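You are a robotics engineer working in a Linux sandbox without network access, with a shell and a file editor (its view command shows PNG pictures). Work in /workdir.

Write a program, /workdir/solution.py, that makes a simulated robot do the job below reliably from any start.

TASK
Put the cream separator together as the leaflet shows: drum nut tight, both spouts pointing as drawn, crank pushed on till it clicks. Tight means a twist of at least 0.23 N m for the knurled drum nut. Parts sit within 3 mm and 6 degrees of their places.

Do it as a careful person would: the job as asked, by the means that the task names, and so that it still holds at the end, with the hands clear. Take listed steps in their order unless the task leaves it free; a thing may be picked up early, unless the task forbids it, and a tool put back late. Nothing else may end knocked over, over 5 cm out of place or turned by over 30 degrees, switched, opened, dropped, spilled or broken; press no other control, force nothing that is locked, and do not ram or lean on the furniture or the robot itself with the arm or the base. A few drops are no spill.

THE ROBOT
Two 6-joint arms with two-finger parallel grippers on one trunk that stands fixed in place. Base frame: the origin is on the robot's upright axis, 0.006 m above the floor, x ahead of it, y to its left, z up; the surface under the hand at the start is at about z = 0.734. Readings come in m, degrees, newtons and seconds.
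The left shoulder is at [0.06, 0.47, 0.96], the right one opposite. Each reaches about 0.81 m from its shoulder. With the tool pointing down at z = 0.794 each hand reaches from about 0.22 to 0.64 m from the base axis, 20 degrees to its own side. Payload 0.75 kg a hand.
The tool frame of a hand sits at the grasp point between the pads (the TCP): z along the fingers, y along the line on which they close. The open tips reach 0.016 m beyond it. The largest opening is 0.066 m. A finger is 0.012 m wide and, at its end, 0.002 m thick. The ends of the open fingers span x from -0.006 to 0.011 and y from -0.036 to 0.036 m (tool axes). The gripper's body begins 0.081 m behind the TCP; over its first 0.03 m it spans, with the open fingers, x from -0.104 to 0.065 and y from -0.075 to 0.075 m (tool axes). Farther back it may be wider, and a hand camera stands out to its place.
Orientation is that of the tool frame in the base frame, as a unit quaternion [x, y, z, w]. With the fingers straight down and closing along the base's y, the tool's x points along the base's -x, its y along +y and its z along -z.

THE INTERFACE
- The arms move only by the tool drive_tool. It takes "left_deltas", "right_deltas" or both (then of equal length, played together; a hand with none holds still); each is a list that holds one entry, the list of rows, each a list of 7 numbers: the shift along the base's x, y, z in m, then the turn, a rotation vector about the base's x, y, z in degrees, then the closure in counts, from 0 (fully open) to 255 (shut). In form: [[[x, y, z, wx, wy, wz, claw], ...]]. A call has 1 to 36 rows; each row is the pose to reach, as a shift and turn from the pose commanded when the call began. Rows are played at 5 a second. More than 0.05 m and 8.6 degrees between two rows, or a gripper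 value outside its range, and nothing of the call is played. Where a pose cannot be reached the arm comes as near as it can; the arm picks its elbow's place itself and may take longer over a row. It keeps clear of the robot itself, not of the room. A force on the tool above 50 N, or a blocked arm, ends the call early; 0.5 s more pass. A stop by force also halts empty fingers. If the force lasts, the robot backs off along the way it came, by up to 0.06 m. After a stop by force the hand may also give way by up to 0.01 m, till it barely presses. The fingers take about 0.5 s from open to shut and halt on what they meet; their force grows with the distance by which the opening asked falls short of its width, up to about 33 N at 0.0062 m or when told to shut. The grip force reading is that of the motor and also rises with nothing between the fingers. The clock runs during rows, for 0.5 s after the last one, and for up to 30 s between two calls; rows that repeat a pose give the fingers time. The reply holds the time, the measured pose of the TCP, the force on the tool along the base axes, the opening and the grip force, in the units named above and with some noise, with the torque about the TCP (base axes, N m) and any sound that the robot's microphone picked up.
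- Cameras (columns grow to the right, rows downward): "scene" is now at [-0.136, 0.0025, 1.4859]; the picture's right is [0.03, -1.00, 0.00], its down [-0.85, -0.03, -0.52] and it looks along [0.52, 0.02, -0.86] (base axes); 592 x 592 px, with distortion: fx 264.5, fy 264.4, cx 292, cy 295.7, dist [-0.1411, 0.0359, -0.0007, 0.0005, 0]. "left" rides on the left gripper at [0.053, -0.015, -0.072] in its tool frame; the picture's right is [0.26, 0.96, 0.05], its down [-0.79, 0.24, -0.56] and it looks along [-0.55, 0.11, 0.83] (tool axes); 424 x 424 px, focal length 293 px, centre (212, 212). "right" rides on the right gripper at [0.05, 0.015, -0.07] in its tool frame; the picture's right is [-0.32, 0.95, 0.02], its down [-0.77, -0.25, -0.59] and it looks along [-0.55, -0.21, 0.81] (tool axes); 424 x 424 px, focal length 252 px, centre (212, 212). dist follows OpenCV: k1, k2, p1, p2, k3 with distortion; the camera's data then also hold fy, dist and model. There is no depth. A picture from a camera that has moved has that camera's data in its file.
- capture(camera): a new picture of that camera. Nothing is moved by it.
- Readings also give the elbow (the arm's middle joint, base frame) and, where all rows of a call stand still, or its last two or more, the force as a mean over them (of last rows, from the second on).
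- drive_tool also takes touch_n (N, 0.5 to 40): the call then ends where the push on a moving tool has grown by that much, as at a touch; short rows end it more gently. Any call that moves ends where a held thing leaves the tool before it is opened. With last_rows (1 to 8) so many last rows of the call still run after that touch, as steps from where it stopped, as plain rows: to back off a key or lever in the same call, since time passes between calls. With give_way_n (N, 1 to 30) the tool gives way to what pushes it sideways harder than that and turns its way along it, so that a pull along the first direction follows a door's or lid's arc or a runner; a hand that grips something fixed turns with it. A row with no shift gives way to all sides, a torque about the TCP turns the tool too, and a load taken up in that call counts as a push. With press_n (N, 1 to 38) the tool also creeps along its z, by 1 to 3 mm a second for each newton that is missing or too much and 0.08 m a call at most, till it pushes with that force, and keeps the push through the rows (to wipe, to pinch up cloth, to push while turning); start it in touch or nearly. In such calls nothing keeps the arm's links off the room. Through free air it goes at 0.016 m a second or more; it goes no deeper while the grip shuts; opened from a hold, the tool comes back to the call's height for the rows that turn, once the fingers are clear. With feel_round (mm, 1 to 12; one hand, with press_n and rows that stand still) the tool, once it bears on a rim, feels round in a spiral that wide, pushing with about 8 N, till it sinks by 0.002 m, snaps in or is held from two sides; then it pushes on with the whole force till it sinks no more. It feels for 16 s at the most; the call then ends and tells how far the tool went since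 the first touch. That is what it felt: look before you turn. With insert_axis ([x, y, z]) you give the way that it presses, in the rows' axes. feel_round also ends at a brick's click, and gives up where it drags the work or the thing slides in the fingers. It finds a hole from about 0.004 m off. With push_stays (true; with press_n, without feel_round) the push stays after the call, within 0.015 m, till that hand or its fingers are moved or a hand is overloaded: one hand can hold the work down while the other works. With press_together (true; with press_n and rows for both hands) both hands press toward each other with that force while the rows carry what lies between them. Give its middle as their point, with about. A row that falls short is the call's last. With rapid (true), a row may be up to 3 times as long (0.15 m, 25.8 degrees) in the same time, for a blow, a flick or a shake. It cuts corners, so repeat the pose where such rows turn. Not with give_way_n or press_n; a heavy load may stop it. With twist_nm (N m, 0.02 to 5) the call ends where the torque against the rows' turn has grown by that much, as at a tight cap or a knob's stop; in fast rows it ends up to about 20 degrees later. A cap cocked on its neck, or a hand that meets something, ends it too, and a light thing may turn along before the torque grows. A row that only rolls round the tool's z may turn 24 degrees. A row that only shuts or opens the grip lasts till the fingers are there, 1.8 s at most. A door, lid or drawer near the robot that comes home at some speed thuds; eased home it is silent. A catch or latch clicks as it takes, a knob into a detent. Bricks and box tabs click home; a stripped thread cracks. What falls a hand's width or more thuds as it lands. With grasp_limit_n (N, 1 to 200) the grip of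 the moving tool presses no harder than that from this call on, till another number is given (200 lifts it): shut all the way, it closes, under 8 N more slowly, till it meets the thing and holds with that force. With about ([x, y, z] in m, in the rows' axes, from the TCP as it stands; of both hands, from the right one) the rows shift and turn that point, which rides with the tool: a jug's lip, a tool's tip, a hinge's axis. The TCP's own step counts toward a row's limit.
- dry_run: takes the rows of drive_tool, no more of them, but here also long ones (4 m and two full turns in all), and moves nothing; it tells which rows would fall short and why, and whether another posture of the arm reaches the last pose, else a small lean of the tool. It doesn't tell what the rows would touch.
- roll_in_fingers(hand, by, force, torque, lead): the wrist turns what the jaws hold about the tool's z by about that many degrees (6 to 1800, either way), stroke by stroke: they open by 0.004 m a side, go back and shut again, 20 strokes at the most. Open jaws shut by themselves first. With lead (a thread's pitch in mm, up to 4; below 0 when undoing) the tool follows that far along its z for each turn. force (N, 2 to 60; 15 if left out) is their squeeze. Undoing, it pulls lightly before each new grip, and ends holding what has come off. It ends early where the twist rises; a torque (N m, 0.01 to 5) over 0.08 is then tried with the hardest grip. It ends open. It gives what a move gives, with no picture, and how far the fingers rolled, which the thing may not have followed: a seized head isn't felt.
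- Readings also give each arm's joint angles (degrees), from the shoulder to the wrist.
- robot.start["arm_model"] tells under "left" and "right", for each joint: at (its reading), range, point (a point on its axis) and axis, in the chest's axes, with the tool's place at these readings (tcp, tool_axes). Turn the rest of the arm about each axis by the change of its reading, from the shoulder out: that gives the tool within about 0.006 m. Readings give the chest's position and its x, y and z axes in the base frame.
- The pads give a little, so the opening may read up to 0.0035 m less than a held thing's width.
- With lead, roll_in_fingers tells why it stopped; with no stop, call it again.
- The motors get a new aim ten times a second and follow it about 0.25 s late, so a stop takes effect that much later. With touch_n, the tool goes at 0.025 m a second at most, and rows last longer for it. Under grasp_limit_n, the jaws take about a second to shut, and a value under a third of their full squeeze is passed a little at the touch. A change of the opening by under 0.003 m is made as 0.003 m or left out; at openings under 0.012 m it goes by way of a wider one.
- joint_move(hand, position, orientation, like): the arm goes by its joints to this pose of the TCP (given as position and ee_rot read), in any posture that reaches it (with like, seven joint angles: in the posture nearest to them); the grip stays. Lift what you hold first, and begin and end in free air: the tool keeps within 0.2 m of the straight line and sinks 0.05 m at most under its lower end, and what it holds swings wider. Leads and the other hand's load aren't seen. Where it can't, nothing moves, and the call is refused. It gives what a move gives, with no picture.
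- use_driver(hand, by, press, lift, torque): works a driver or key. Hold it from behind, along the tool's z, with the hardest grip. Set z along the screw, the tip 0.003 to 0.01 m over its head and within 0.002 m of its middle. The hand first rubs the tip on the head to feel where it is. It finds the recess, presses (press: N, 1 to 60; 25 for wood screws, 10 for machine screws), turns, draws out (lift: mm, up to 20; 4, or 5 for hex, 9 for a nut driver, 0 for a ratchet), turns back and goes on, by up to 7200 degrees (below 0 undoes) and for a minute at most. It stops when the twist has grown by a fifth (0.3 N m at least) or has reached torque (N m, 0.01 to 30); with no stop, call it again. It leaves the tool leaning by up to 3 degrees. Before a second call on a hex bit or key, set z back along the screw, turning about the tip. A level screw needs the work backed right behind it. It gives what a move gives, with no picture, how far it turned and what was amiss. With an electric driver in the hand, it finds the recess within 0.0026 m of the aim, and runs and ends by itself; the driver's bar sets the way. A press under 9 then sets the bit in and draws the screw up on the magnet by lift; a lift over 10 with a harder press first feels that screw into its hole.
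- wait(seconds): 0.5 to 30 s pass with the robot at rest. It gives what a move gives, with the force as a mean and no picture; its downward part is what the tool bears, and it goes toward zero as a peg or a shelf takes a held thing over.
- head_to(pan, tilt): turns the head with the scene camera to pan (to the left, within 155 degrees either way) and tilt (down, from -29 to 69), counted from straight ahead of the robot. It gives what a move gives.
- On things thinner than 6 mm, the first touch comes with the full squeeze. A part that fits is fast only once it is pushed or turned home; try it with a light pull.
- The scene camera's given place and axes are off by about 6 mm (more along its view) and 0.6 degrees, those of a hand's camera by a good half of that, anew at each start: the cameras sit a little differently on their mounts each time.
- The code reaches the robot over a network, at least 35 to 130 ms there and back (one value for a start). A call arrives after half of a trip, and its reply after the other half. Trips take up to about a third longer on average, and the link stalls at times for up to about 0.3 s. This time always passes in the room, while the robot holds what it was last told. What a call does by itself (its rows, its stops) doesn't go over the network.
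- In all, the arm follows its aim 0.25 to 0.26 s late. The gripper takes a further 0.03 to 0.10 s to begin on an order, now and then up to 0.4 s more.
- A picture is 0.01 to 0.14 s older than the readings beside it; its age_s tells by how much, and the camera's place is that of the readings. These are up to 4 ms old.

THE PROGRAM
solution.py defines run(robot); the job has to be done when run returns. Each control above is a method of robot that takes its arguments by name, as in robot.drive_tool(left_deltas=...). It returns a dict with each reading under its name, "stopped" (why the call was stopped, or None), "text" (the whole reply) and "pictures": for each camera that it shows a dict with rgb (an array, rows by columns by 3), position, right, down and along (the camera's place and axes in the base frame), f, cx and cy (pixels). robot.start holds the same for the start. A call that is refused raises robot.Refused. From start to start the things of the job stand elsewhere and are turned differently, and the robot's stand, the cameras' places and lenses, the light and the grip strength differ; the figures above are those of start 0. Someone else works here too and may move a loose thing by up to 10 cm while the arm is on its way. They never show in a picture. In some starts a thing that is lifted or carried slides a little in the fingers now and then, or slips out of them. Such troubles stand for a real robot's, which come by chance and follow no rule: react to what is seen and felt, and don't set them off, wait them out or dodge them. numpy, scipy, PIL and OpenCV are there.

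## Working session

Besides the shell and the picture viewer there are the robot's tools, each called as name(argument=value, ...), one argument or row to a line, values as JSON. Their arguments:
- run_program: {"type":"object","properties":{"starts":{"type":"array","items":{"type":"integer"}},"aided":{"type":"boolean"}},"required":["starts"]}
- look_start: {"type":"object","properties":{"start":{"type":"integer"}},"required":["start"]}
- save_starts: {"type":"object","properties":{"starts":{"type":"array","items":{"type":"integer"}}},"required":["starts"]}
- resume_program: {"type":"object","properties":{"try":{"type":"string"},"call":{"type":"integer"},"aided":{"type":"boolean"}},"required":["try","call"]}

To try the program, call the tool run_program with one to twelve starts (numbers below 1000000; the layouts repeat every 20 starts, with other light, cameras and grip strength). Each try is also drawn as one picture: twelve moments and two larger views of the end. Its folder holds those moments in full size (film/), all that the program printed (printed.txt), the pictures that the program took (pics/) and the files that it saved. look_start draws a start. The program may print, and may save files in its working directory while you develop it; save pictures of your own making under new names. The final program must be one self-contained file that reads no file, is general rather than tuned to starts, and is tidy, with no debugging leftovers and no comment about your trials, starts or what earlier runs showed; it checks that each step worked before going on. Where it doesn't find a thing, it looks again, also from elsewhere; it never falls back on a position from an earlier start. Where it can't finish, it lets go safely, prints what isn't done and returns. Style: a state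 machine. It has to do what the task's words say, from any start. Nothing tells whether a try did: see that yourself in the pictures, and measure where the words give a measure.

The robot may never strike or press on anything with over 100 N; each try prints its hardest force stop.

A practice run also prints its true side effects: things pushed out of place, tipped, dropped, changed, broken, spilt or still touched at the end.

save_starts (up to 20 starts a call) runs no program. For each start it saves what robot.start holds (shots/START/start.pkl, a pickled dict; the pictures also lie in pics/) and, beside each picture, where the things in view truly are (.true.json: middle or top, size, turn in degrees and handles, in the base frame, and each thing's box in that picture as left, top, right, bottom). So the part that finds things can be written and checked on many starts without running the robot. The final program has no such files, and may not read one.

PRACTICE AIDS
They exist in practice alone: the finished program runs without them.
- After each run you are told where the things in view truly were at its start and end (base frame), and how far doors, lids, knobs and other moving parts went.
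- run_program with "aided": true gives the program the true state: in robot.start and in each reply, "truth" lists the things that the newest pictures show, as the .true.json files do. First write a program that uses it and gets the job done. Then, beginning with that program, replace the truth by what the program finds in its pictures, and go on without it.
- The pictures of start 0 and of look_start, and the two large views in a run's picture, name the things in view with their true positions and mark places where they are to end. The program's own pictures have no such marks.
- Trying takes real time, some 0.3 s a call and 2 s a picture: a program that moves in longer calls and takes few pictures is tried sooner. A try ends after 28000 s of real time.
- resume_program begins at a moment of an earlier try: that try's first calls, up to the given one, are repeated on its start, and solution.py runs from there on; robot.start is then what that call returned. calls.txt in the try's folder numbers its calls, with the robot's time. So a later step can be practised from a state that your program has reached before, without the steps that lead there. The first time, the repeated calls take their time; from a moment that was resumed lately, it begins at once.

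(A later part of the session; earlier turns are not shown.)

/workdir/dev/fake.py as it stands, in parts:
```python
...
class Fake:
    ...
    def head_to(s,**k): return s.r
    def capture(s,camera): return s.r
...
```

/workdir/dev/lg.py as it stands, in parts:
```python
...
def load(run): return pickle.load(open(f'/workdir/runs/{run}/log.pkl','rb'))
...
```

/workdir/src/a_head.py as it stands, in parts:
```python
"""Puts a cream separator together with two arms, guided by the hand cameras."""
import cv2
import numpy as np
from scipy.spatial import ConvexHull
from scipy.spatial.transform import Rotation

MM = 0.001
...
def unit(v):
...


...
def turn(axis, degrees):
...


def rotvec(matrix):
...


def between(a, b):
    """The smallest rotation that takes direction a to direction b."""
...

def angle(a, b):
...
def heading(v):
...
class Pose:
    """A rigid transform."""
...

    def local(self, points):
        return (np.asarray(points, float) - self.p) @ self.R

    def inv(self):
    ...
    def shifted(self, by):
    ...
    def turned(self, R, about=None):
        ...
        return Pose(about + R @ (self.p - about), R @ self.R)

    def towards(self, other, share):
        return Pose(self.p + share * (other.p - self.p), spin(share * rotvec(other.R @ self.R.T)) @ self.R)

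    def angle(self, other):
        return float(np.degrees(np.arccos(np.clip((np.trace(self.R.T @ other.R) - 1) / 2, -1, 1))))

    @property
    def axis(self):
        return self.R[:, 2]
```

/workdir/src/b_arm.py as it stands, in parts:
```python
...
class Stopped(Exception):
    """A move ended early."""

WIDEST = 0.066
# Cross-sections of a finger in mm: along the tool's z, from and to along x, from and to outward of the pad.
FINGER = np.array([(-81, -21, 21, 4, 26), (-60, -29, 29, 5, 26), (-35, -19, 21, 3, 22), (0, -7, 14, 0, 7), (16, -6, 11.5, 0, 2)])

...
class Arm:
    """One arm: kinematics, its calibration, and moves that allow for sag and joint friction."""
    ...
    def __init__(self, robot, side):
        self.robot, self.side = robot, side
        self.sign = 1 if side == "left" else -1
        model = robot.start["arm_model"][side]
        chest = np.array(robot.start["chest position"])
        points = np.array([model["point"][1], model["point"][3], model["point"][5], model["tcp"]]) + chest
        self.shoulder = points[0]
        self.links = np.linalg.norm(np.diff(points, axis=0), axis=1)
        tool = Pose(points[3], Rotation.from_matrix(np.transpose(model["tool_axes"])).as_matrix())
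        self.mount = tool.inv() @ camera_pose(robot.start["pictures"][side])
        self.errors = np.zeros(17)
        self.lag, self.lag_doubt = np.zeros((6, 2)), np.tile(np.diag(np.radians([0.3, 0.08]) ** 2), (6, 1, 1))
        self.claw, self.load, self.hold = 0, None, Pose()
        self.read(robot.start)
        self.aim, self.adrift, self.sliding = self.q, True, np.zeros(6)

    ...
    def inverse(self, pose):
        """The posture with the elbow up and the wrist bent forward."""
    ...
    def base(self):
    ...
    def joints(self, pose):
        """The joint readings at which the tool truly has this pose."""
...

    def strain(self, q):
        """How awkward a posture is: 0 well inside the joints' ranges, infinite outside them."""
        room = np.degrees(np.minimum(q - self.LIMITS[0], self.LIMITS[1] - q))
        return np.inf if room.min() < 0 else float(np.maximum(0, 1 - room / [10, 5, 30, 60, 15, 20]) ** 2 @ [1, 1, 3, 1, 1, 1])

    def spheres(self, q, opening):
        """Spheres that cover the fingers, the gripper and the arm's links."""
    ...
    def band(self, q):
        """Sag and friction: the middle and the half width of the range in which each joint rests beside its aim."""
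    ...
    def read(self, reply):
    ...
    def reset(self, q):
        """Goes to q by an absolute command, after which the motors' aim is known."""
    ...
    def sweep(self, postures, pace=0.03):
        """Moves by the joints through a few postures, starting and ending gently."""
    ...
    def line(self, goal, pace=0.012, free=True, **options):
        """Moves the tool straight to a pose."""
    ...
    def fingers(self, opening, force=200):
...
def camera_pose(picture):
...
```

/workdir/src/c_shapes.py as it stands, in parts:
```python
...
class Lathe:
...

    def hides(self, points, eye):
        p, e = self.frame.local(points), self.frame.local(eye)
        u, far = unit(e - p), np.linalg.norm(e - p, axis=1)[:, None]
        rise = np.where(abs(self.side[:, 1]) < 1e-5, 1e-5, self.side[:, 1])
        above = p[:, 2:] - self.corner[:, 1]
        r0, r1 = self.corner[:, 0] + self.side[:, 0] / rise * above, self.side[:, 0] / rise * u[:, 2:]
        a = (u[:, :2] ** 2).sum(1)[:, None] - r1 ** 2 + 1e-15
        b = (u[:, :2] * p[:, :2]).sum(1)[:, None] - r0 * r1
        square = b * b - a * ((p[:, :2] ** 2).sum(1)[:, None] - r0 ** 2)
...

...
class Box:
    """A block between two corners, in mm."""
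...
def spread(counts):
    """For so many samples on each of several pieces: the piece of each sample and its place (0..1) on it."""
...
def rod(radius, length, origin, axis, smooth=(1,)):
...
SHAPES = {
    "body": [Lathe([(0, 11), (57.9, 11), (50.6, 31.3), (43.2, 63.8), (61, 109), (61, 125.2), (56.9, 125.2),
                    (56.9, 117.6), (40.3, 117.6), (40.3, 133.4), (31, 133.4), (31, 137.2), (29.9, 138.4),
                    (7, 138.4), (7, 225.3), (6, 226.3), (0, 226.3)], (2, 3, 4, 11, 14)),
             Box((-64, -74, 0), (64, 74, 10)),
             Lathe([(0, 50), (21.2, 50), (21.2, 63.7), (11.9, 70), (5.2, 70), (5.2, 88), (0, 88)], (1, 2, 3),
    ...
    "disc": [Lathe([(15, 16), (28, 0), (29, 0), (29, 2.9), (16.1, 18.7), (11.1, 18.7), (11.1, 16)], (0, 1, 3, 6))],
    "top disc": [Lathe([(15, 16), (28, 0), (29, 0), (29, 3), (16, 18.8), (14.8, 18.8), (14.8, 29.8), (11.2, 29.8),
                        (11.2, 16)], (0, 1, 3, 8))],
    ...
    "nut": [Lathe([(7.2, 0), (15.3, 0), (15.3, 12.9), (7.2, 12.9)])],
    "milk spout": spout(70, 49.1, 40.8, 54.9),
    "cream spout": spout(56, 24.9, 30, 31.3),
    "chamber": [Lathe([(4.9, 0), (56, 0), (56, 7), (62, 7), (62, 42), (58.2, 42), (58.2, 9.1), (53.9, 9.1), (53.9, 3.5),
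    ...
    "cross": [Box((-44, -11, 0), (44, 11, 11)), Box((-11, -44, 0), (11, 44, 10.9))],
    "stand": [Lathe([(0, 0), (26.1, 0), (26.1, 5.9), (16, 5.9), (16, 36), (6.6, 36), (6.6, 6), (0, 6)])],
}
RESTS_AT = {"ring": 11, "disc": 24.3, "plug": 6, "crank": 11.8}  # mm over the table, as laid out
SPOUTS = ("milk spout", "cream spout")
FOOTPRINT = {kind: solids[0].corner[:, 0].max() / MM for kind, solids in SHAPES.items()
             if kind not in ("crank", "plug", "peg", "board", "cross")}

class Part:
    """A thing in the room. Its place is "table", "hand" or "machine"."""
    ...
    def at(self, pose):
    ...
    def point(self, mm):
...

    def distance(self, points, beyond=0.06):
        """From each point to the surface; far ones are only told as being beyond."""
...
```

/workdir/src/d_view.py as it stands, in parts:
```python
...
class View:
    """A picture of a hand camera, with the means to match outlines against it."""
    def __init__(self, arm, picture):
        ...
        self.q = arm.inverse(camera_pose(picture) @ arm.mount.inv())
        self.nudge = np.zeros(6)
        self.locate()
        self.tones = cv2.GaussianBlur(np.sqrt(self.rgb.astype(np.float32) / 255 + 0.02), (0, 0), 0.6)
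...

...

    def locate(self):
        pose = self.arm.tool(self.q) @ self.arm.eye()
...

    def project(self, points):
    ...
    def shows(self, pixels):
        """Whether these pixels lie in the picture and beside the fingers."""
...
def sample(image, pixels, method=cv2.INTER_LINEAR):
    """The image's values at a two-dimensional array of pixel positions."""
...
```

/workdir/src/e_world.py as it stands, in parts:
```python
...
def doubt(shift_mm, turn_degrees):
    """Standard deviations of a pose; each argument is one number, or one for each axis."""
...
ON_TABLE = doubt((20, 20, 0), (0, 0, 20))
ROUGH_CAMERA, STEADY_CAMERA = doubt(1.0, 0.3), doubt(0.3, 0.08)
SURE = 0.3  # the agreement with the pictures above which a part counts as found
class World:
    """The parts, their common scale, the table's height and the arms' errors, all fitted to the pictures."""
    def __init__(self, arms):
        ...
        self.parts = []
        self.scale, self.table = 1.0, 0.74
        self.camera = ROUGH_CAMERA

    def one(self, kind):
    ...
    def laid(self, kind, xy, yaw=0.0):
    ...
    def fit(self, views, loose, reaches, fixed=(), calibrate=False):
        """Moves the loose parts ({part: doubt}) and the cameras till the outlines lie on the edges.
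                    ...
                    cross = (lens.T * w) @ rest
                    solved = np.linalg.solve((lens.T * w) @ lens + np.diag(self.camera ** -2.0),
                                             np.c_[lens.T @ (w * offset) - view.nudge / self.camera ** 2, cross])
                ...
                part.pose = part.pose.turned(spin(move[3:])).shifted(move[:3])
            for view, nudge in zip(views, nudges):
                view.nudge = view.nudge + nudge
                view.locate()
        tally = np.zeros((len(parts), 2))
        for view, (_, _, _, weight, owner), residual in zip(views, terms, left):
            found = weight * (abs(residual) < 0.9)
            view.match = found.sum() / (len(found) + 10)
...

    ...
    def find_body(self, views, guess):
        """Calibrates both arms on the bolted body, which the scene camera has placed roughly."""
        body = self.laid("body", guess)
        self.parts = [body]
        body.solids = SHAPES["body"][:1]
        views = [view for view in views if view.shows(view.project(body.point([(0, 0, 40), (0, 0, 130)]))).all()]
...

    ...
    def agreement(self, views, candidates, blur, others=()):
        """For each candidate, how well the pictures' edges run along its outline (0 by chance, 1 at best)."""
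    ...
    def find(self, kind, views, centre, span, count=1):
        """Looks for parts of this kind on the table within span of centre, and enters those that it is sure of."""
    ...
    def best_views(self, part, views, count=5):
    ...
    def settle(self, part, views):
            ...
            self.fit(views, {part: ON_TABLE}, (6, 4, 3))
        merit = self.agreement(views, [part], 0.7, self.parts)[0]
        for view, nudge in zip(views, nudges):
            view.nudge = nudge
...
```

View /workdir/tmp/a.png

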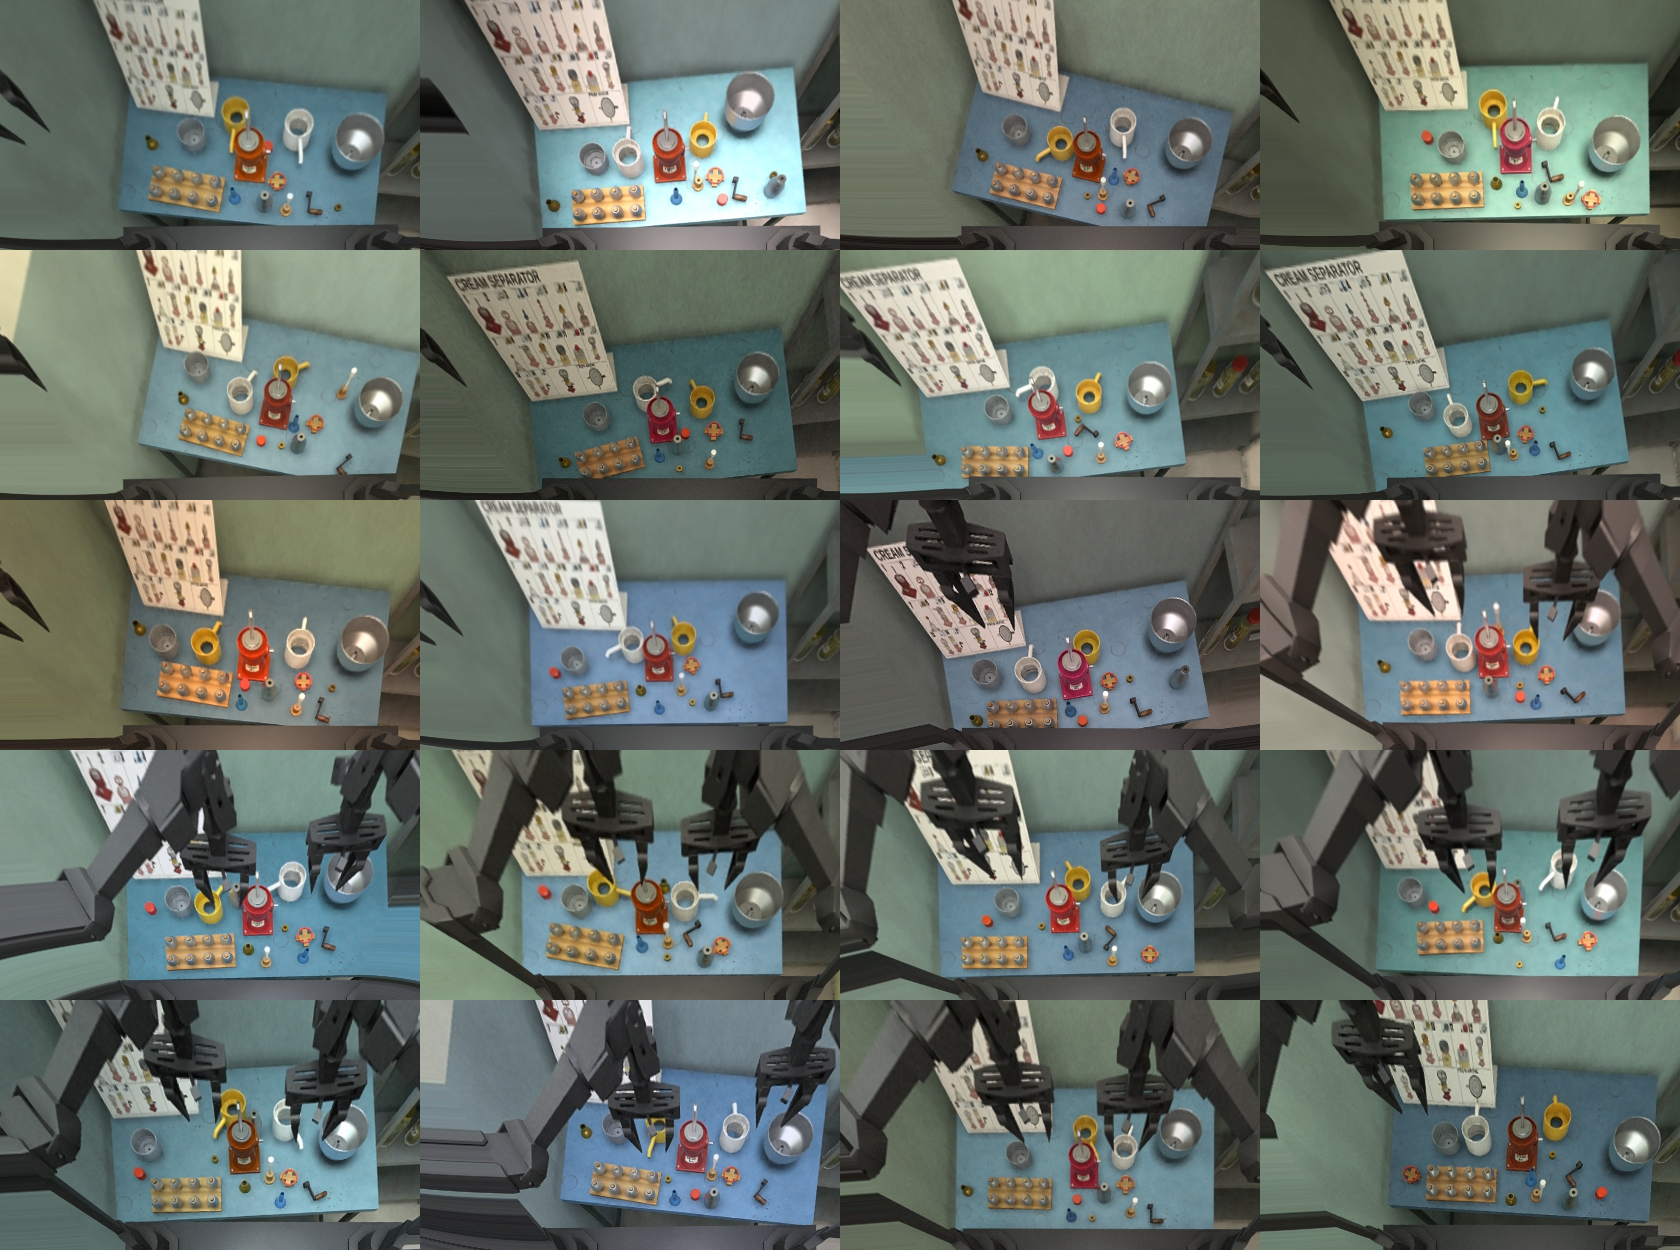

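```bash
cd /workdir && python - <<'E'
s=open('src/b_arm.py').read()
s=s.replace("FINGER = np.array([(-81, -21, 21, 4, 26), (-60, -29, 29, 5, 26), (-35, -19, 21, 3, 22), (0, -7, 14, 0, 7), (16, -6, 11.5, 0, 2)])",
"FINGER = np.array([(-81, -21, 21, 4, 26), (-60, -29, 29, 5, 26), (-47, -24, 30, 4, 25), (-35, -19, 21, 3, 22),\n                   (0, -7, 14, 0, 7), (16, -6, 11.5, 0, 2)])")
open('src/b_arm.py','w').write(s)
s=open('src/a_head.py').read()
s=s.replace('import cv2\n','from collections import Counter, namedtuple\nfrom functools import lru_cache\nfrom itertools import product\n\nimport cv2\n').replace("from scipy.spatial import ConvexHull\n","from scipy.spatial.distance import cdist\n")
open('src/a_head.py','w').write(s)
s=open('src/c_shapes.py').read()
s=s.replace('''(6.6, 6), (0, 6)])],
}''','''(6.6, 6), (0, 6)])],
    "leaflet": [Box((0, -184, 3), (2, 184, 270))],
    "robot": [Box((-400, -700, 0), (175, 700, 833)), rod(60, 800, (-120, 0, 833), Z)]
             + [rod(75, 150, (60, y, 833), Z) for y in (-470, 470)],
}''')
s=s.replace('''if kind not in ("crank", "plug", "peg", "board", "cross")}''','''if kind not in ("crank", "plug", "peg", "board", "cross", "leaflet", "robot")}
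# The parts that are not grey: logarithms of red over green and of blue over green.
HUES = {"ring": (0.7, -0.27), "carrier": (-0.4, 0.25), "top disc": (0.05, -0.65), "nut": (0.05, -0.55),
        "cream spout": (0.2, -0.9), "float": (0.75, -0.25), "stand": (0.2, -0.4)}''')
s=s.replace("def distance(self, points, beyond=0.06):","def distance(self, points, beyond=0.08):")
s=s.replace('''    def hides(self, points, eye):
        p, e = self.local(points), self.local(eye)
        rays''','''    def surface(self, step=0.012):
        return self.pose(np.vstack([solid.surface(step) for solid in self.solids]) * self.scale)

    def hides(self, points, eye):
        p, e = self.local(points), self.local(eye)
        rays''')
s=s.replace('''    def hides(self, points, eye):
        p, e = self.frame.local(points)''','''    def surface(self, step):
        side, share = spread(np.linalg.norm(self.side, axis=1) / step + 0.8)
        r, z = (self.corner[side] + share[:, None] * self.side[side]).T
        ring, share = spread(2 * np.pi * r / step + 0.5)
        return self.frame(np.c_[r[ring] * np.cos(2 * np.pi * share), r[ring] * np.sin(2 * np.pi * share), z[ring]])

    def hides(self, points, eye):
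        p, e = self.frame.local(points)''')
s=s.replace('''    def hides(self, points, eye):
        t = (self.ends''','''    def surface(self, step):
        return np.array(list(product(*(np.linspace(a, b, int((b - a) / step) + 2) for a, b in self.ends.T))))

    def hides(self, points, eye):
        t = (self.ends''')
s=s.replace('''    def local(self, points):
        return self.pose.local(points) / self.scale''','''    @property
    def middle(self):
        return self.pose(self.solids[0].centre * self.scale)

    def local(self, points):
        return self.pose.local(points) / self.scale''')
open('src/c_shapes.py','w').write(s)

s=open('src/d_view.py').read()
s=s.replace('''    def locate(self):''','''    def blank(self, centres, radii):
        """Takes what these spheres cover out of the mask."""
        mask = self.free.astype(np.uint8)
        for pixel, depth, radius in zip(self.project(centres), self.pose.local(centres)[:, 2], radii):
            if depth > radius:
                cv2.circle(mask, np.round(pixel).astype(int).tolist(), int((radius + 2 * MM) * self.focal / depth) + 1, 0, -1)
        self.free = mask > 0

    def locate(self):''')
s+='''

class Overview:
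    """A picture of the head's camera: coarse, but it shows the whole table."""

    def __init__(self, picture):
        self.rgb, self.pose = picture["rgb"].astype(np.float32), camera_pose(picture)
        self.focal = np.array([picture["f"], picture.get("fy", picture["f"])])
        self.centre = np.array([picture["cx"], picture["cy"]])
        self.distortion = picture.get("dist", [0] * 5)

    def colours(self, points):
        c = self.pose.local(points)
        flat = c[..., :2] / c[..., 2:]
        square = (flat ** 2).sum(-1, keepdims=True)
        return sample(self.rgb, flat * (1 + square * (self.distortion[0] + square * self.distortion[1])) * self.focal + self.centre)

    def body(self, table):
        """The place of the largest red thing."""
        x, y = np.mgrid[0.25:0.8:0.004, -0.5:0.5:0.004]
        red, green, _ = np.moveaxis(self.colours(np.dstack([x, y, np.full(x.shape, table + 0.05)])), 2, 0)
        redness = cv2.GaussianBlur(np.clip(((red - green) / (red + green + 10) - 0.15) / 0.2, 0, 1), (0, 0), 10)
        return np.array([x.flat[redness.argmax()], y.flat[redness.argmax()]])

    def leaflet(self, table, scale):
        """The pose at which the leaflet's sheet is brightest against what is round it."""
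        (_, low, bottom), (_, high, top) = SHAPES["leaflet"][0].ends * scale
        border = np.array([(0, y, z) for y in np.linspace(low, high, 12) for z in (bottom, top)]
                          + [(0, y, z) for z in np.linspace(bottom, top, 9) for y in (low, high)])
        rings = np.vstack([(border - Z * top / 2) * [1, 1 + k * 0.7, 1 + k] + Z * top / 2 for k in (-0.1, -0.03, 0.03, 0.1)])
        places = np.array(list(product(np.arange(0.4, 1.0, 0.008), np.arange(-0.8, 0.9, 0.008), [table])))
        turns = [turn(Z, yaw) @ turn(Y, 30) for yaw in range(-30, 31, 2)]
        scores = np.array([np.log(self.colours(places[:, None] + rings @ R.T)[..., 0] + 20) @ np.repeat([1, -1], len(rings) // 2)
                           for R in turns])
        k, place = np.unravel_index(scores.argmax(), scores.shape)
        return Pose(places[place], turns[k])
'''
open('src/d_view.py','w').write(s)

s=open('src/e_world.py').read()
s=s.replace("        merit = self.agreement(views, [part], 0.7, self.parts)[0]\n        for view, nudge","        merit = self.agreement(views, [part], 0.7, self.parts)[0] * self.likeness(part, views)\n        for view, nudge")
s+='''
    def likeness(self, part, views):
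        """1 where the pictures show the part's colour on its surface, less the more they differ from it."""
        points, tones = part.surface(0.006), []
        for view in views:
            seen = points[view.shows(view.project(points))]
            for other in {part, *self.parts}:
                seen = seen[~other.hides(seen, view.pose.p)]
            if len(seen):
                tones += list(2 * np.log(sample(view.tones, view.project(seen)[None])[0]))
        if not tones:
            return 0.0
        hue = np.median(np.array(tones) @ [[1, 0], [-1, -1], [0, 1]], axis=0)
        wanted = np.array(HUES.get(part.kind, (0, 0)))
        miss = min(np.linalg.norm(hue - wanted * strength) for strength in (0.7, 1, 1.3))
        return float(np.exp(-0.5 * (max(0, miss - 0.2) / 0.15) ** 2))

    def add_holders(self, views):
        """Enters what the parts rest on, and the plug in its stand."""
        discs = [part for part in self.parts if part.kind == "disc"]
        if len(discs) > 4:
            places = np.array([disc.pose.p[:2] for disc in discs])
            along = np.linalg.svd(places - places.mean(0))[2][0]
            self.parts += [self.laid("board", places.mean(0), heading(along) + 90)] + [self.laid("peg", p) for p in places]
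        if self.one("ring"):
            crosses = [self.laid("cross", self.one("ring").pose.p, yaw) for yaw in range(0, 90, 15)]
            near = self.best_views(crosses[0], views, 3)
            for cross in crosses:
                self.fit(near, {cross: ON_TABLE}, (6, 4, 3), [self.one("ring")])
            self.parts.append(crosses[np.argmax(self.agreement(near, crosses, 0.7, self.parts))])
        if self.one("stand"):
            plug = self.laid("plug", self.one("stand").pose.p)
            self.parts.append(plug)
            self.fit(self.best_views(plug, views), {plug: doubt(0.5, (3, 3, 0))}, (5, 3), [self.one("stand")])

    def machine(self):
        return [part for part in self.parts if part.place == "machine"]

    def track(self, part, views, sigma, guesses, fixed=(), reaches=(8, 5, 3, 2)):
        """Fits one part from the most promising of the guessed poses; returns its agreement with the pictures."""
        others = [other for other in self.parts if other is not part]
        if len(guesses) > 3:
            merits = self.agreement(views, [part.at(pose) for pose in guesses], 2.0, others)
            guesses = guesses[:1] + [guesses[k] for k in np.argsort(-merits)[:3] if k]
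        first, results = [view.nudge for view in views], []
        for guess in guesses:
            part.pose = guess
            self.aim_cameras(views, first)
            self.fit(views, {part: sigma}, reaches, fixed)
            merit = self.agreement(views, [part], 0.7, others)[0]
            results.append((merit, part.pose, [view.nudge for view in views]))
        merit, part.pose, nudges = max(results, key=lambda result: result[0])
        self.aim_cameras(views, nudges)
        note(kind="track", part=part, views=views, merits=[result[0] for result in results], guess=guesses[0])
        return merit

    @staticmethod
    def aim_cameras(views, nudges):
        for view, nudge in zip(views, nudges):
            view.nudge = nudge
            view.locate()
'''
s=s.replace('''        for view, nudge in zip(views, nudges):
            view.nudge = nudge
            view.locate()
        return merit

    def likeness''','''        self.aim_cameras(views, nudges)
        return merit

    def likeness''')
s=s.replace("        self.parts = [body]\n","        self.parts, body.place = [body], \"machine\"\n")
s=s.replace("        self.camera = ROUGH_CAMERA\n","").replace("self.camera **","view.doubt **")
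s=s.replace("ROUGH_CAMERA, STEADY_CAMERA = doubt(1.0, 0.3), doubt(0.3, 0.08)","ROUGH_CAMERA, STEADY_CAMERA, FIXED_CAMERA = doubt(1.0, 0.3), doubt(0.3, 0.08), doubt(0.01, 0.002)")
open('src/e_world.py','w').write(s)
s=open('src/d_view.py').read()
s=s.replace("        self.nudge = np.zeros(6)\n","        self.nudge, self.doubt = np.zeros(6), ROUGH_CAMERA\n")
open('src/d_view.py','w').write(s)
E
cat > src/f_plan.py <<'E'


# ---------------------------------------------------------------- planning

# How a part is held, in mm of its own frame: the radius of the wall that is pinched (0: held across), the width
# between the pads, the heights between which they bear, the height of the lowest fingertip, the wall's flare.
Grip = namedtuple("Grip", "wall width band tips flare", defaults=(0,))
GRIPS = {
    "ring": Grip(35.3, 7.3, (0, 4), -3.5),
    "carrier": Grip(0, 21.2, (19, 63), 40),
    "disc": Grip(0, 58, (0, 3), -8.5),
    "top disc": Grip(0, 29.6, (19, 30), 19.3),
    "cover": Grip(0, 37.2, (68, 78), 68.8),
    "nut": Grip(0, 30.6, (0, 13), 2.5),
    "milk spout": Grip(59.6, 4.7, (50, 70), 54),
    "cream spout": Grip(59.6, 4.7, (26, 56), 39),
    "chamber": Grip(60.1, 3.8, (10, 42), 25),
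    "float": Grip(0, 48, (0, 20.5), 9),
    "tank": Grip(97.6, 2.4, (46, 93), 70, 8),
    "plug": Grip(0, 24.2, (88, 105), 86),
}
LEANS = (0, 15, 25, 35, 45, 55, -30, -45, -60)
APPROACH, LIFT = 0.055, 0.045
Plan = namedtuple("Plan", "cost arm hold source target")  # hold: the tool in the part's frame; two poses of the part


def holds(part):
    """The tool's poses in the part's frame in which it can hold it, each with its lean from upright."""
    grip, size = GRIPS[part.kind], MM * part.scale
    pad = np.array(list(product(np.linspace(-6, 11.5, 15), [0], np.arange(-14, 16.1, 0.5)))) * MM
    for lean, side in product(LEANS, (1, -1) if grip.wall else (1,)):
        tool = Pose(R=turn(Y, 180 - lean))
        tool = tool.shifted(Z * (grip.tips * size - tool(pad)[:, 2].min()))
        points = tool(pad)
        bearing = points[(points[:, 2] > grip.band[0] * size) & (points[:, 2] < grip.band[1] * size)].mean(0)
        yield lean, tool.turned(turn(X, -side * grip.flare), bearing).shifted([-bearing[0], side * grip.wall * size, 0])


def gape(part):
    """The opening with which the fingers come to a part and leave it."""
    return min(WIDEST, GRIPS[part.kind].width * MM * part.scale + 0.014)


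def backed(tool, distance=APPROACH):
    return tool.shifted(-tool.axis * distance)


class Planner:
    """Chooses hands, grips, viewpoints and ways that keep clear of everything."""

    def __init__(self, world):
        self.world = world
        self.stand = Part("robot", Pose(), 1.0)

    def other(self, arm):
        return self.world.arms[arm is self.world.arms[0]]

    def gaps(self, centres, radii, parts):
        gap = centres[:, 2] - self.world.table
        for part in (self.stand, *parts):
            gap = np.minimum(gap, part.distance(centres))
        return gap - radii

    def standing(self, but=None):
        return [part for part in self.world.parts if part.place != "hand" and part is not but]

    def crowding(self, arm, postures, opening, parts):
        """What it costs to come near things in these postures; infinite where something would be touched."""
        cost = 0.0
        for q in postures:
            centres, radii = arm.spheres(q, opening)
            gap = self.gaps(centres, radii, parts)
            if gap.min() < 0 or not self.indoors(centres):
                return np.inf
            near = np.maximum(0, 1 - gap / (0.006 + radii / 2)) ** 2
            cost += near[radii < 0.005].max() + 2 * near[radii >= 0.005].max()
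        return cost

    def indoors(self, points):
        sideways = self.world.one("body").pose.local(points)[:, 1]
        return self.world.span[0] < sideways.min() and sideways.max() < self.world.span[1]

    def transfer(self, part, source, target, rise, arms, keyed):
        """The cheapest way for one hand to take the part at source and lower it from rise above target."""
        spins = [Pose(R=turn(Z, yaw)) for yaw in range(0, 360, 10)]
        ways = [(arm, lean, hold) for arm in arms for lean, hold in holds(part)]
        others = self.standing(part)

        @lru_cache(None)
        def postures(way, k, end):
            arm, _, hold = ways[way]
            tool = (source, target)[end] @ spins[k] @ hold
            if np.linalg.norm(backed(tool, arm.links[2]).p - arm.shoulder) > arm.links[:2].sum() + 0.01:
                return None
            return [arm.joints(pose) for pose in (tool, backed(tool), tool.shifted(Z * (LIFT, rise)[end]))]

        def strain(way, k, end):
            arm, lean, _ = ways[way]
            if postures(way, k, end) is None:
                return np.inf
            return max(map(arm.strain, postures(way, k, end))) + 0.15 * ((lean - 10) / 35) ** 2 + 0.05 * postures(way, k, end)[0][5] ** 2

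        @lru_cache(None)
        def crowding(way, k, end):
            return self.crowding(ways[way][0], postures(way, k, end)[:2], gape(part), others + [part.at((source, target)[end])])

        strains = np.array([[[strain(way, k, end) for k in range(len(spins))] for way in range(len(ways))] for end in (0, 1)])
        costs = strains[0][:, :, None] + strains[1][:, None] + (np.where(np.eye(len(spins)), 0, np.inf) if keyed else 0)
        best = Plan(np.inf, None, None, None, None)
        for way, j, k in zip(*np.unravel_index(np.argsort(costs, axis=None), costs.shape)):
            if costs[way, j, k] >= best.cost:
                break
            cost = costs[way, j, k] + crowding(way, j, 0)
            if cost < best.cost and cost + crowding(way, k, 1) < best.cost:
                best = Plan(cost + crowding(way, k, 1), ways[way][0], ways[way][2], source @ spins[j], target @ spins[k])
        return best

    def clearance(self, arm, q):
        centres, radii = arm.spheres(q, arm.opening)
        if arm.load:
            points = arm.load.at(arm.tool(q) @ arm.hold).surface(0.02)
            centres, radii = np.vstack([centres, points]), np.r_[radii, np.full(len(points), 0.003)]
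        return min(self.gaps(centres, radii, self.standing()).min(), self.apart(arm, centres, radii) - 0.02)

    def apart(self, arm, centres, radii):
        """The distance of these spheres from the other arm and its load."""
        other = self.other(arm)
        theirs, sizes = other.spheres(other.q, other.opening)
        gap = (cdist(centres, theirs) - sizes).min(1)
        return ((np.minimum(gap, other.load.distance(centres, 0.2)) if other.load else gap) - radii).min()

    def route(self, arm, goal):
        """Postures through which the arm gets to the goal without touching anything, or None."""
        def exits(q):
            tool = arm.tool(q)
            inward = unit((arm.shoulder - tool.p) * [1, 1, 0])
            moved = [arm.joints(tool.shifted(Z * up + inward * back)) for up, back in
                     product((0, 0.025, 0.06, 0.13, 0.22, 0.32), (0, 0.04, 0.14, 0.25)) if up or back]
            return [q] + [p for p in moved if arm.strain(p) < np.inf and self.clearance(arm, p) > 0.018]

        first = exits(arm.q)
        nodes = first + exits(goal)
        ends = [(q, self.clearance(arm, q) - 0.002) for q in (arm.q, goal)]

        @lru_cache(None)
        def clear(i, j):
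            steps = np.linspace(nodes[i], nodes[j], int(arm.way(nodes[i], nodes[j]) / 0.015) + 2)[1:-1]
            return all(self.clearance(arm, q) > min(0.018, *(gap + 0.1 * arm.way(q, end) for end, gap in ends))
                       for q in [*steps[2::5], *steps])

        chains = [list(dict.fromkeys([0, i, j, len(first)])) for i in range(len(first)) for j in range(len(first), len(nodes))]
        chains.sort(key=lambda chain: sum(arm.way(nodes[i], nodes[j]) + 0.03 for i, j in zip(chain, chain[1:])))
        for chain in chains:
            if all(clear(i, j) for i, j in zip(chain, chain[1:])):
                return [nodes[k] for k in chain[1:]]
        return None

    def viewpoint(self, arm, points, distance, dip, avoid=()):
        """A posture from which the arm's camera sees most of the points, from elsewhere than the eyes to avoid."""
        target, other = points.mean(0), self.other(arm)
        theirs, sizes = other.spheres(other.q, other.opening)
        options = []
        for swing, steeper, farther in product(range(-60, 61, 20), (-12, 0, 12, 25), (1, 1.25, 1.6, 2.1)):
            tool = arm.gaze(target, heading(target - arm.shoulder) + swing, min(dip + steeper, 85), distance * farther)
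            eye, q = tool(arm.mount.p), arm.joints(tool)
            stale = sum(max(0, 1 - angle(eye - target, old - target) / 35) for old in avoid)
            options.append((arm.strain(q) + (swing / 120) ** 2 + (steeper / 40) ** 2 + 2 * (farther - 1) + 2 * stale, q, eye))
        best = (np.inf, None)
        for cost, q, eye in sorted(options, key=lambda option: option[0]):
            if cost >= best[0]:
                break
            centres, radii = arm.spheres(q, WIDEST)
            if self.clearance(arm, q) > 0.025 and self.apart(arm, centres, radii) > 0.08 and self.indoors(centres):
                rays, to = unit(points - eye), theirs - eye
                hidden = ((to ** 2).sum(1) - (rays @ to.T) ** 2 < sizes ** 2).any(1)
                for part in self.standing():
                    hidden |= part.hides(points, eye)
                best = min(best, (cost + 4 * hidden.mean(), q), key=lambda option: option[0])
        return best[1]
E
python - <<'E'
s=open('/workdir/src/b_arm.py').read()
s=s.replace('''    def strain(self, q):''','''    def gaze(self, target, bearing, dip, distance, cant=0.0):
        """The tool's pose in which its camera has the target between the open fingers."""
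        sight = turn(Z, bearing) @ turn(Y, dip) @ X
        R = turn(Z, bearing) @ turn(Y, dip + 123)
        R = turn(sight, cant) @ between(R @ self.mount.R @ SIGHT, sight) @ R
        return Pose(target - sight * distance - R @ self.mount.p, R)

    def rest(self):
        offset = np.array([0.2, 0.08 * self.sign, 0.19])
        return self.inverse(Pose(self.shoulder + offset, turn(Z, heading(offset)) @ turn(Y, 180)))

    def strain(self, q):''')
s=s.replace("WIDEST = 0.066\n","WIDEST = 0.066\nSIGHT = np.array([0, -0.1, 1])  # in a hand camera's frame: the middle of what the open fingers leave free\n")
open('/workdir/src/b_arm.py','w').write(s)
s=open('/workdir/src/e_world.py').read()
s=s.replace("        self.scale, self.table = 1.0, 0.74\n","        self.scale, self.table = 1.0, 0.74\n        self.span = (-np.inf, np.inf)  # to either side of the body: the room that is known to be free of walls\n")
open('/workdir/src/e_world.py','w').write(s)
E
cat > src/h_job.py <<'E'


# ---------------------------------------------------------------- the job

STEPS = ["ring", "carrier", *["disc"] * 8, "top disc", "cover", "nut", *SPOUTS, "chamber", "float", "tank", "plug", "crank"]
# Heights over the table in mm: where a part's underside ends up, and where its close fit begins.
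SEATS = {"ring": (133.4, 138.4), "carrier": (138.4, 226.3), "disc": (141.3, 189.4), "top disc": (141.3, 189.4),
         "cover": (137.4, 156), "nut": (215.4, 226.3), "milk spout": (117.6, 128), "cream spout": (180.6, 188),
         "chamber": (229.6, 237), "float": (232.6, 240), "tank": (264.6, 272), "plug": (270, 300)}
DISC_PITCH = 2.9
BOSS = 138.4


class Job:
    """The state machine. Each state is a method that returns the next one."""

    def __init__(self, robot):
        self.robot = robot
        self.arms = [Arm(robot, side) for side in ("left", "right")]
        self.world = World(self.arms)
        self.planner = Planner(self.world)
        self.done = 0
        self.part = self.plan = None
        self.bearings = {"milk spout": 90, "cream spout": 180}

    def run(self, state):
        while state:
            note(kind="state", job=self, state=state.__name__)
            state = state()

    # ---- means

    @property
    def arm(self):
        return self.plan.arm

    def picture(self, arm):
        view = View(arm, self.robot.capture(camera=arm.side)["pictures"][arm.side])
        other = self.planner.other(arm)
        view.blank(*other.spheres(other.q, other.opening))
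        return view

    def travel(self, arm, goal):
        other = self.planner.other(arm)
        in_the_way = self.planner.apart(arm, *arm.spheres(goal, WIDEST)) < 0.07
        route = None if in_the_way else self.planner.route(arm, goal)
        if route is None and not other.load and other.way(other.q, other.rest()) > 0.05:
            self.travel(other, other.rest())
            route = self.planner.route(arm, goal)
        if route is None:
            raise Stopped("no free way")
        arm.sweep(route, 0.025 if arm.load else 0.04)

    def look(self, arm, part, distance, dip, avoid=()):
        """A list with a picture of the part by this hand's camera, empty if it cannot get one."""
        q = self.planner.viewpoint(arm, part.surface(part.solids[0].radius / 2), distance, dip, [view.pose.p for view in avoid])
        if q is None:
            return []
        if arm.way(arm.q, q) > 0.03:
            self.travel(arm, q)
        if arm.claw:
            arm.fingers(WIDEST)
        return [self.picture(arm)]

    def seat(self, kind):
        body = self.world.one("body")
        height = SEATS[kind][0] + (DISC_PITCH * STEPS[:self.done].count("disc") if "disc" in kind else 0)
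        return Pose(body.point((0, 0, height)), body.pose.R @ turn(Z, self.bearings.get(kind, 0)))

    def headroom(self, seat):
        """How far over its seat a part hovers clear of the machine."""
        return max(part.surface()[:, 2].max() for part in self.world.machine()) + 0.02 - seat.p[2]

    # ---- states

    def survey(self):
        world = self.world
        for arm in self.arms:
            arm.reset(arm.rest())
        self.robot.head_to(pan=0, tilt=48)
        overview = Overview(self.robot.capture(camera="scene")["pictures"]["scene"])
        centre = np.r_[overview.body(world.table), world.table + 0.1]
        views = []
        for arm in self.arms:
            for tool in survey_poses(arm, centre):
                arm.sweep([arm.inverse(tool)], 0.045)
                views.append(self.picture(arm))
            arm.sweep([arm.rest()], 0.045)
        world.find_body(views, centre)
        body = world.one("body")
        for view in views:
            view.locate()
        for kinds in (["tank", *SPOUTS, "chamber", "ring", "float"], ["disc", "cover"], ["carrier", "stand", "nut", "top disc", "crank"]):
            for kind in kinds:
                world.find(kind, views, (0.51, body.pose.p[1]), (0.34, 0.7), STEPS.count(kind) or 1)
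            world.fit(views, {part: ON_TABLE for part in world.parts}, (6, 4, 3, 2), calibrate=True)
            for view in views:
                view.doubt = STEADY_CAMERA
        world.add_holders(views)
        sideways = body.pose.local([part.pose.p for part in world.parts] + [arm.tool().p for arm in self.arms])[:, 1]
        world.span = (sideways.min() - 0.14, sideways.max() + 0.14)
        leaflet = Part("leaflet", overview.leaflet(world.table, world.scale), world.scale)
        world.parts.append(leaflet)
        drawing = Part("float", Pose(leaflet.point((-20, -125, 45))), 1.0)
        views = self.look(self.arms[0], drawing, 0.2, 35)
        views += self.look(self.arms[0], drawing, 0.3, 45, views)
        return self.choose

    def choose(self):
        kind = STEPS[self.done]
        seat = self.seat(kind)
        parts = [part for part in self.world.parts if part.kind == kind and part.place == "table"]
        parts.sort(key=lambda part: part.pose.p[0])
        plans = [(self.planner.transfer(part, part.pose, seat.shifted(Z * self.drop(kind)), self.headroom(seat), self.arms, kind in SPOUTS), part) for part in parts[:2]]
        self.plan, self.part = min(plans, key=lambda option: option[0].cost)
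        note(kind="plan", plan=self.plan)
        self.part.pose = self.plan.source
        return self.approach

    def drop(self, kind):
        """How far over its seat a part is let go, so that the fingertips stay off the drum's base."""
        tips = self.seat(kind).p[2] + GRIPS[kind].tips * MM * self.world.scale
        return max(0.001, self.world.one("body").point((0, 0, BOSS + 1.5))[2] - tips)

    def approach(self):
        arm, part = self.arm, self.part
        if arm.claw:
            arm.fingers(WIDEST)
        self.travel(arm, arm.joints(backed(part.pose @ self.plan.hold)))
        view = self.picture(arm)
        view.doubt = FIXED_CAMERA
        guesses = [part.pose.shifted([x, y, 0]) for x, y in product((0, -0.004, 0.004), repeat=2)]
        if self.world.track(part, [view], doubt((10, 10, 0.3), (0, 0, 10)), guesses) < SURE:
            return None
        return self.grasp

    def grasp(self):
        arm, part = self.arm, self.part
        tool = part.pose @ self.plan.hold
        if gape(part) < WIDEST:
            arm.fingers(gape(part))
        for distance in (0.025, 0.012, 0.005, 0):
            arm.line(backed(tool, distance))
            note(kind="miss", arm=arm, goal=backed(tool, distance))
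        arm.fingers(0)
        note(kind="miss", arm=arm, goal=tool)
        if abs(arm.opening - GRIPS[part.kind].width * MM * part.scale) > 0.005:
            return None
        arm.load, arm.hold, part.place = part, arm.tool().inv() @ part.pose, "hand"
        if not GRIPS[part.kind].wall:
            arm.hold.p[1] = 0
        arm.line(tool.shifted(Z * LIFT), 0.006)
        return self.carry

    def carry(self):
        arm, seat = self.arm, self.seat(self.part.kind)
        hover = Pose(seat.p + Z * self.headroom(seat), self.plan.target.R)
        self.travel(arm, arm.joints(hover @ self.plan.hold))
        return self.align

    def inspect(self, views):
        """Measures how the part lies in the hand, against the machine."""
        arm, part, world = self.arm, self.part, self.world
        world.fit(views, {}, (6, 4, 3), world.machine())
        tool = views[0].pose @ arm.eye().inv()
        held, pads = tool @ arm.hold, tool([0.003, 0, 0.009])
        guesses = [held.turned(turn(tool.R[:, 1], pivot), pads).shifted(-Z * sunk) for sunk, pivot in product((0, 0.003, 0.006), (0, -7, 7, -14, 14))]
        guesses += [held.turned(turn(np.cross(tool.R[:, 1], Z), droop), pads) for droop in (-8, -4, 4, 8)]
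        merit = world.track(part, views, doubt(5, 8), guesses, world.machine())
        arm.hold = arm.tool().inv() @ part.pose
        return merit

    def upright(self, place):
        """The tool's pose that holds the part level at this place."""
        R = between(self.part.pose.axis, Z) @ self.part.pose.R
        return Pose(place, self.plan.target.R if self.part.kind in SPOUTS else R) @ self.arm.hold.inv()

    def align(self):
        arm, part = self.arm, self.part
        side = self.look(self.planner.other(arm), part.at(part.pose.shifted(-Z * 0.04)), 0.25, 30)
        self.inspect([self.picture(arm)] + side)
        return self.lower

    def lower(self):
        arm, part = self.arm, self.part
        seat, drop = self.seat(part.kind), self.drop(part.kind)
        entry = max(self.world.one("body").point((0, 0, SEATS[part.kind][1]))[2] - seat.p[2], drop - 0.002)
        height = part.pose.p[2] - seat.p[2]
        if height - entry > 0.035:
            for level in np.linspace(height - 0.008, entry + 0.016, 4):
                arm.line(self.upright(seat.p + Z * level))
                note(kind="miss", arm=arm, goal=self.upright(seat.p + Z * level))
            self.inspect([self.picture(arm), self.picture(self.planner.other(arm))])
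        for level in entry + np.array([0.012, 0.008, 0.005, 0.002]):
            arm.line(self.upright(seat.p + Z * level))
            note(kind="miss", arm=arm, goal=self.upright(seat.p + Z * level))
        for level in [*np.arange(entry - 0.005, drop + 0.003, -0.015), drop]:
            arm.line(self.upright(seat.p + Z * level), 0.005, free=False)
            note(kind="miss", arm=arm, goal=self.upright(seat.p + Z * level))
            if part.pose.p[2] - seat.p[2] - level > 0.005:
                break
        return self.release

    def release(self):
        arm, part = self.arm, self.part
        arm.load, part.place = None, "loose"
        arm.fingers(gape(part))
        arm.line(backed(arm.tool()), 0.008)
        if arm.claw:
            arm.fingers(WIDEST)
        return self.verify

    def verify(self):
        part, world, seat = self.part, self.world, self.seat(self.part.kind)
        views = [self.picture(arm) for arm in self.arms]
        part.pose = seat
        world.fit(views, {}, (6, 4, 3), world.machine())
        world.track(part, views, doubt(3, 5), [seat.shifted(Z * up) for up in np.arange(0, self.headroom(seat), 0.003)], world.machine(), (4, 3, 2))
        part.place = "machine"
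        self.done += 1
        return self.choose if STEPS[self.done] != "nut" else None


def survey_poses(arm, body):
    """The tool's poses for a first look at this arm's half of the table and at the body, all well above the work."""
    side, bearing, lowest = arm.sign, heading(body - arm.shoulder), body[2] + 0.2

    def towards(target, bearing, dip, distance, cant=0):
        tool = arm.gaze(target, bearing, dip, distance, cant)
        for _ in range(20):
            wrist = backed(tool, arm.links[2]).p - arm.shoulder
            tool = tool.shifted(-unit(wrist * [1, 1, 0]) * max(0, np.linalg.norm(wrist) - 0.585))
            tool = tool.turned(between(tool.R @ arm.mount.R @ SIGHT, target - tool(arm.mount.p)), tool(arm.mount.p))
        return tool.shifted(Z * max(0, lowest - tool.p[2]))

    def table(x, aside, swing, dip):
        target = np.array([x, body[1] + aside * side, body[2] - 0.09])
        return towards(target, heading(target - arm.shoulder) + swing * side, dip, 0.42)

    def level(swing, lean):
        R = turn(Z, bearing + swing * side)
        return Pose(body - R @ X * 0.21 + Z * 0.2, R @ turn(Y, 180 - lean))

    return [table(0.36, 0.48, 0, 68), table(0.62, 0.46, 0, 60), table(body[0] + 0.14, 0.2, 25, 60),
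            towards(body, -105 * side, 50, 0.36), table(body[0] + 0.12, 0, -25, 65),
            towards(body, bearing - 15 * side, 45, 0.32, -30 * side), towards(body, bearing, 68, 0.32),
            towards(body, bearing + 15 * side, 45, 0.32, 30 * side), level(-18, 45), level(18, 30),
            towards(body, 0, 52, 0.36), table(0.33, 0, -20, 75), table(0.35, 0.24, -90, 70)]


def run(robot):
    job = Job(robot)
    job.run(job.survey)
E
cat > dev/harness.py <<'E'


# ---- development harness
import pickle as _pickle, traceback as _tb, time as _time, io as _io, base64 as _b64, zlib as _zlib
_LOG = []; _G = globals(); _SPY = [None]; _RGB = {}; _RESUME = None; _UNTIL = None; _TRUTH = {}
np.set_printoptions(linewidth=200, suppress=True, precision=1)
class _Halt(BaseException): pass
def _dumps(o):
    ids = {id(s): ('solid', k, i) for k, v in SHAPES.items() for i, s in enumerate(v)}
    ids.update({id(v): ('shape', k) for k, v in SHAPES.items()})
    class P(_pickle.Pickler):
        def persistent_id(s, x):
            if isinstance(x, type) and _G.get(x.__name__) is x: return ('class', x.__name__)
            if x is _SPY[0]: return ('robot',)
            if isinstance(x, View): return ('none',)
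            return ids.get(id(x))
    f = _io.BytesIO(); P(f).dump(o); return f.getvalue()
def _loads(b, robot=None):
    class U(_pickle.Unpickler):
        def persistent_load(s, k):
            return {'class': lambda: _G[k[1]], 'robot': lambda: robot, 'none': lambda: None, 'shape': lambda: SHAPES[k[1]], 'solid': lambda: SHAPES[k[1]][k[2]]}[k[0]]()
    return U(_io.BytesIO(b)).load()
def note(kind, **k):
    n = _SPY[0].n if _SPY[0] else 0
    if kind == 'state':
        job = k.pop('job'); k['done'] = job.done; k['snap'] = _dumps(job); _G['_JOB'] = job
        print('[%d] %s %d %s  cpu %.0f' % (n, k['state'].upper(), job.done, (STEPS + ['-'])[job.done], _time.process_time()))
        if _UNTIL and _UNTIL(job, k['state']): _LOG.append(dict(kind=kind, n=n, **k)); raise _Halt()
    elif kind == 'track':
        p = k.pop('part'); g = k.pop('guess'); w = _JOB.world
        k['views'] = [dict(n=_RGB.get(id(v.rgb), (0,))[0], side=v.arm.side, p=v.pose.p, R=v.pose.R, f=v.focal, c=v.centre, free=np.packbits(v.free)) for v in k['views']]
        k['part'] = (p.kind, p.pose.p, p.pose.R); k['parts'] = [(o.kind, o.pose.p, o.pose.R, o.place) for o in w.parts if o is not p]; k['scale'] = w.scale
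        print('   track', p.kind, [v['n'] for v in k['views']], 'merit', ' '.join('%d' % (m * 100) for m in k['merits']), 'moved', (p.pose.p - g.p) * 1e3, np.degrees(rotvec(p.pose.R @ g.R.T)), 'on body', w.one('body').local(p.pose.p) * 1e3 if p.place != 'table' else '', 'nudge', ['%.1f/%.2f' % (np.linalg.norm(v.nudge[:3]) * 1e3, np.degrees(np.linalg.norm(v.nudge[3:]))) for v in k.pop('raw', [])])
    elif kind == 'miss':
        a = k.pop('arm'); g = k.pop('goal'); F = turn(Z, heading(g.p - a.shoulder))
        k['miss'] = (a.tool().p - g.p) @ F * 1e3
        print('   [%d] miss' % n, k['miss'], '%.1fdeg' % a.tool().angle(g), 'open %.1f' % (a.opening * 1e3), 'F', np.array(a.reply.get(a.side + '_mean force', a.reply[a.side + '_force'])) @ F, 'T', np.array(a.reply[a.side + '_ft_torque']).tolist())
    elif kind == 'plan':
        p = k.pop('plan')
        if p.arm: print('   plan %.2f' % p.cost, p.arm.side, 'lean %.0f' % (angle(p.hold.axis, -Z) * np.sign(-p.hold.R[2, 0] + 1e-6)), 'q', np.round(np.degrees(p.arm.joints(p.source @ p.hold))), np.round(np.degrees(p.arm.joints(p.target @ p.hold))))
        else: print('   no plan')
    elif kind == 'find': print('   find', k['what'], ' '.join('%d' % (m * 100) for m, p in k['tried'][:10 if k['what'] == 'disc' else 3]), k['tried'][0][1].tolist() if k['tried'] else '')
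    elif kind not in ('call', 'start'): print('   [%d]' % n, kind, k)
    _LOG.append(dict(kind=kind, n=n, **k))
def _slim(r):
    r = dict(r); r['pictures'] = {c: {a: b for a, b in p.items() if a != 'rgb'} for c, p in r.get('pictures', {}).items()}; return r
class _Spy:
    def __init__(s, r): s._r = r; s.start = r.start; s.Refused = r.Refused; s.n = 0
    def __getattr__(s, name):
        def call(**k):
            s.n += 1
            r = getattr(s._r, name)(**k)
            if name == 'capture':
                for p in r['pictures'].values(): _RGB[id(p['rgb'])] = (s.n, p['rgb'])
            note(kind='call', name=name, args=k, r=_slim(r))
            extra = [l for l in r['text'].split('\n') if l and not l.startswith(('time_s', 'left', 'right', 'chest', 'head'))]
            if extra and name != 'capture': print('   [%d] >>' % s.n, ' | '.join(extra)[:400])
            return r
        return call
_run = run
def run(robot):
    _LOG.clear(); spy = _SPY[0] = _Spy(robot); note(kind='start', r=_slim(robot.start)); t = _time.time()
    try:
        if _RESUME:
            spy.n = _RESUME[0]; job = _loads(_zlib.decompress(_b64.b64decode(_RESUME[2])), spy); _G['_JOB'] = job
            if '_patch' in _G: _patch(job)
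            job.run(getattr(job, _RESUME[1]))
        else: _run(spy)
    except _Halt: pass
    except Exception: print(_tb.format_exc())
    _pickle.dump(_LOG, open('log.pkl', 'wb')); print('wall', round(_time.time() - t), 'cpu', round(_time.process_time()), 'calls', spy.n)
E
cat > mk.py <<'E'
#!/usr/bin/env python
"""mk.py [-r RUN CALL [STATE]] [-u 'expr of job,state'] [-x extra.py] : builds a development solution.py"""
import sys,glob,pickle,zlib,base64,argparse
ap=argparse.ArgumentParser();ap.add_argument('-r',nargs='+');ap.add_argument('-u');ap.add_argument('-x');ap.add_argument('-v',action='store_true');a=ap.parse_args()
s=''.join(open(f).read() for f in sorted(glob.glob('/workdir/src/*.py')))+open('/workdir/dev/harness.py').read()
if not a.v: s+='''
import builtins as _bi
_OUT=open('out.txt','w')
def print(*a):
    t=' '.join(map(str,a));_OUT.write(t+'\\n');_OUT.flush()
    if not t.startswith((' ','[')): _bi.print(t[-700:])
'''
if a.x: s+=open(a.x).read()
if a.u: s+='\n_UNTIL = lambda job, state: %s\n'%a.u
if a.r:
    L=pickle.load(open(glob.glob('/workdir/runs/%s/log.pkl'%a.r[0])[0],'rb'));e=[e for e in L if e['kind']=='state' and e['n']==int(a.r[1])][0]
    s+='\n_RESUME = %r\n'%((e['n'],a.r[2] if len(a.r)>2 else e['state'],base64.b64encode(zlib.compress(e['snap']))),);print(e['state'],e['done'])
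open('/workdir/solution.py','w').write(s);compile(s,'solution.py','exec')
E
chmod +x mk.py; python - <<'E'
import pickle,cv2,numpy as np
L=pickle.load(open('/workdir/runs/009_start0/log.pkl','rb'))
e=[e for e in L if e['kind']=='call' and e['name']=='capture'][-1];print(e['n'])
import glob;f=sorted(glob.glob('/workdir/runs/009_start0/pics/*.png'));print(len(f),f[-1]);print(abs(cv2.imread(f[-1])[...,::-1].astype(int)-e['r']['pictures']['right']['rgb']).max())
print([ (e['name'],list(e['r']['pictures'])) for e in L if e['kind']=='call'][:8])
E
df -h /workdir | tail -1
```

```text
69
34 /workdir/runs/009_start0/pics/083_right.png
0
[('joint_move', []), ('drive_tool', []), ('joint_move', []), ('drive_tool', []), ('head_to', []), ('capture', ['scene']), ('drive_tool', []), ('capture', ['left'])]
/dev/vda        252G  1.9G   80G   3% /
```

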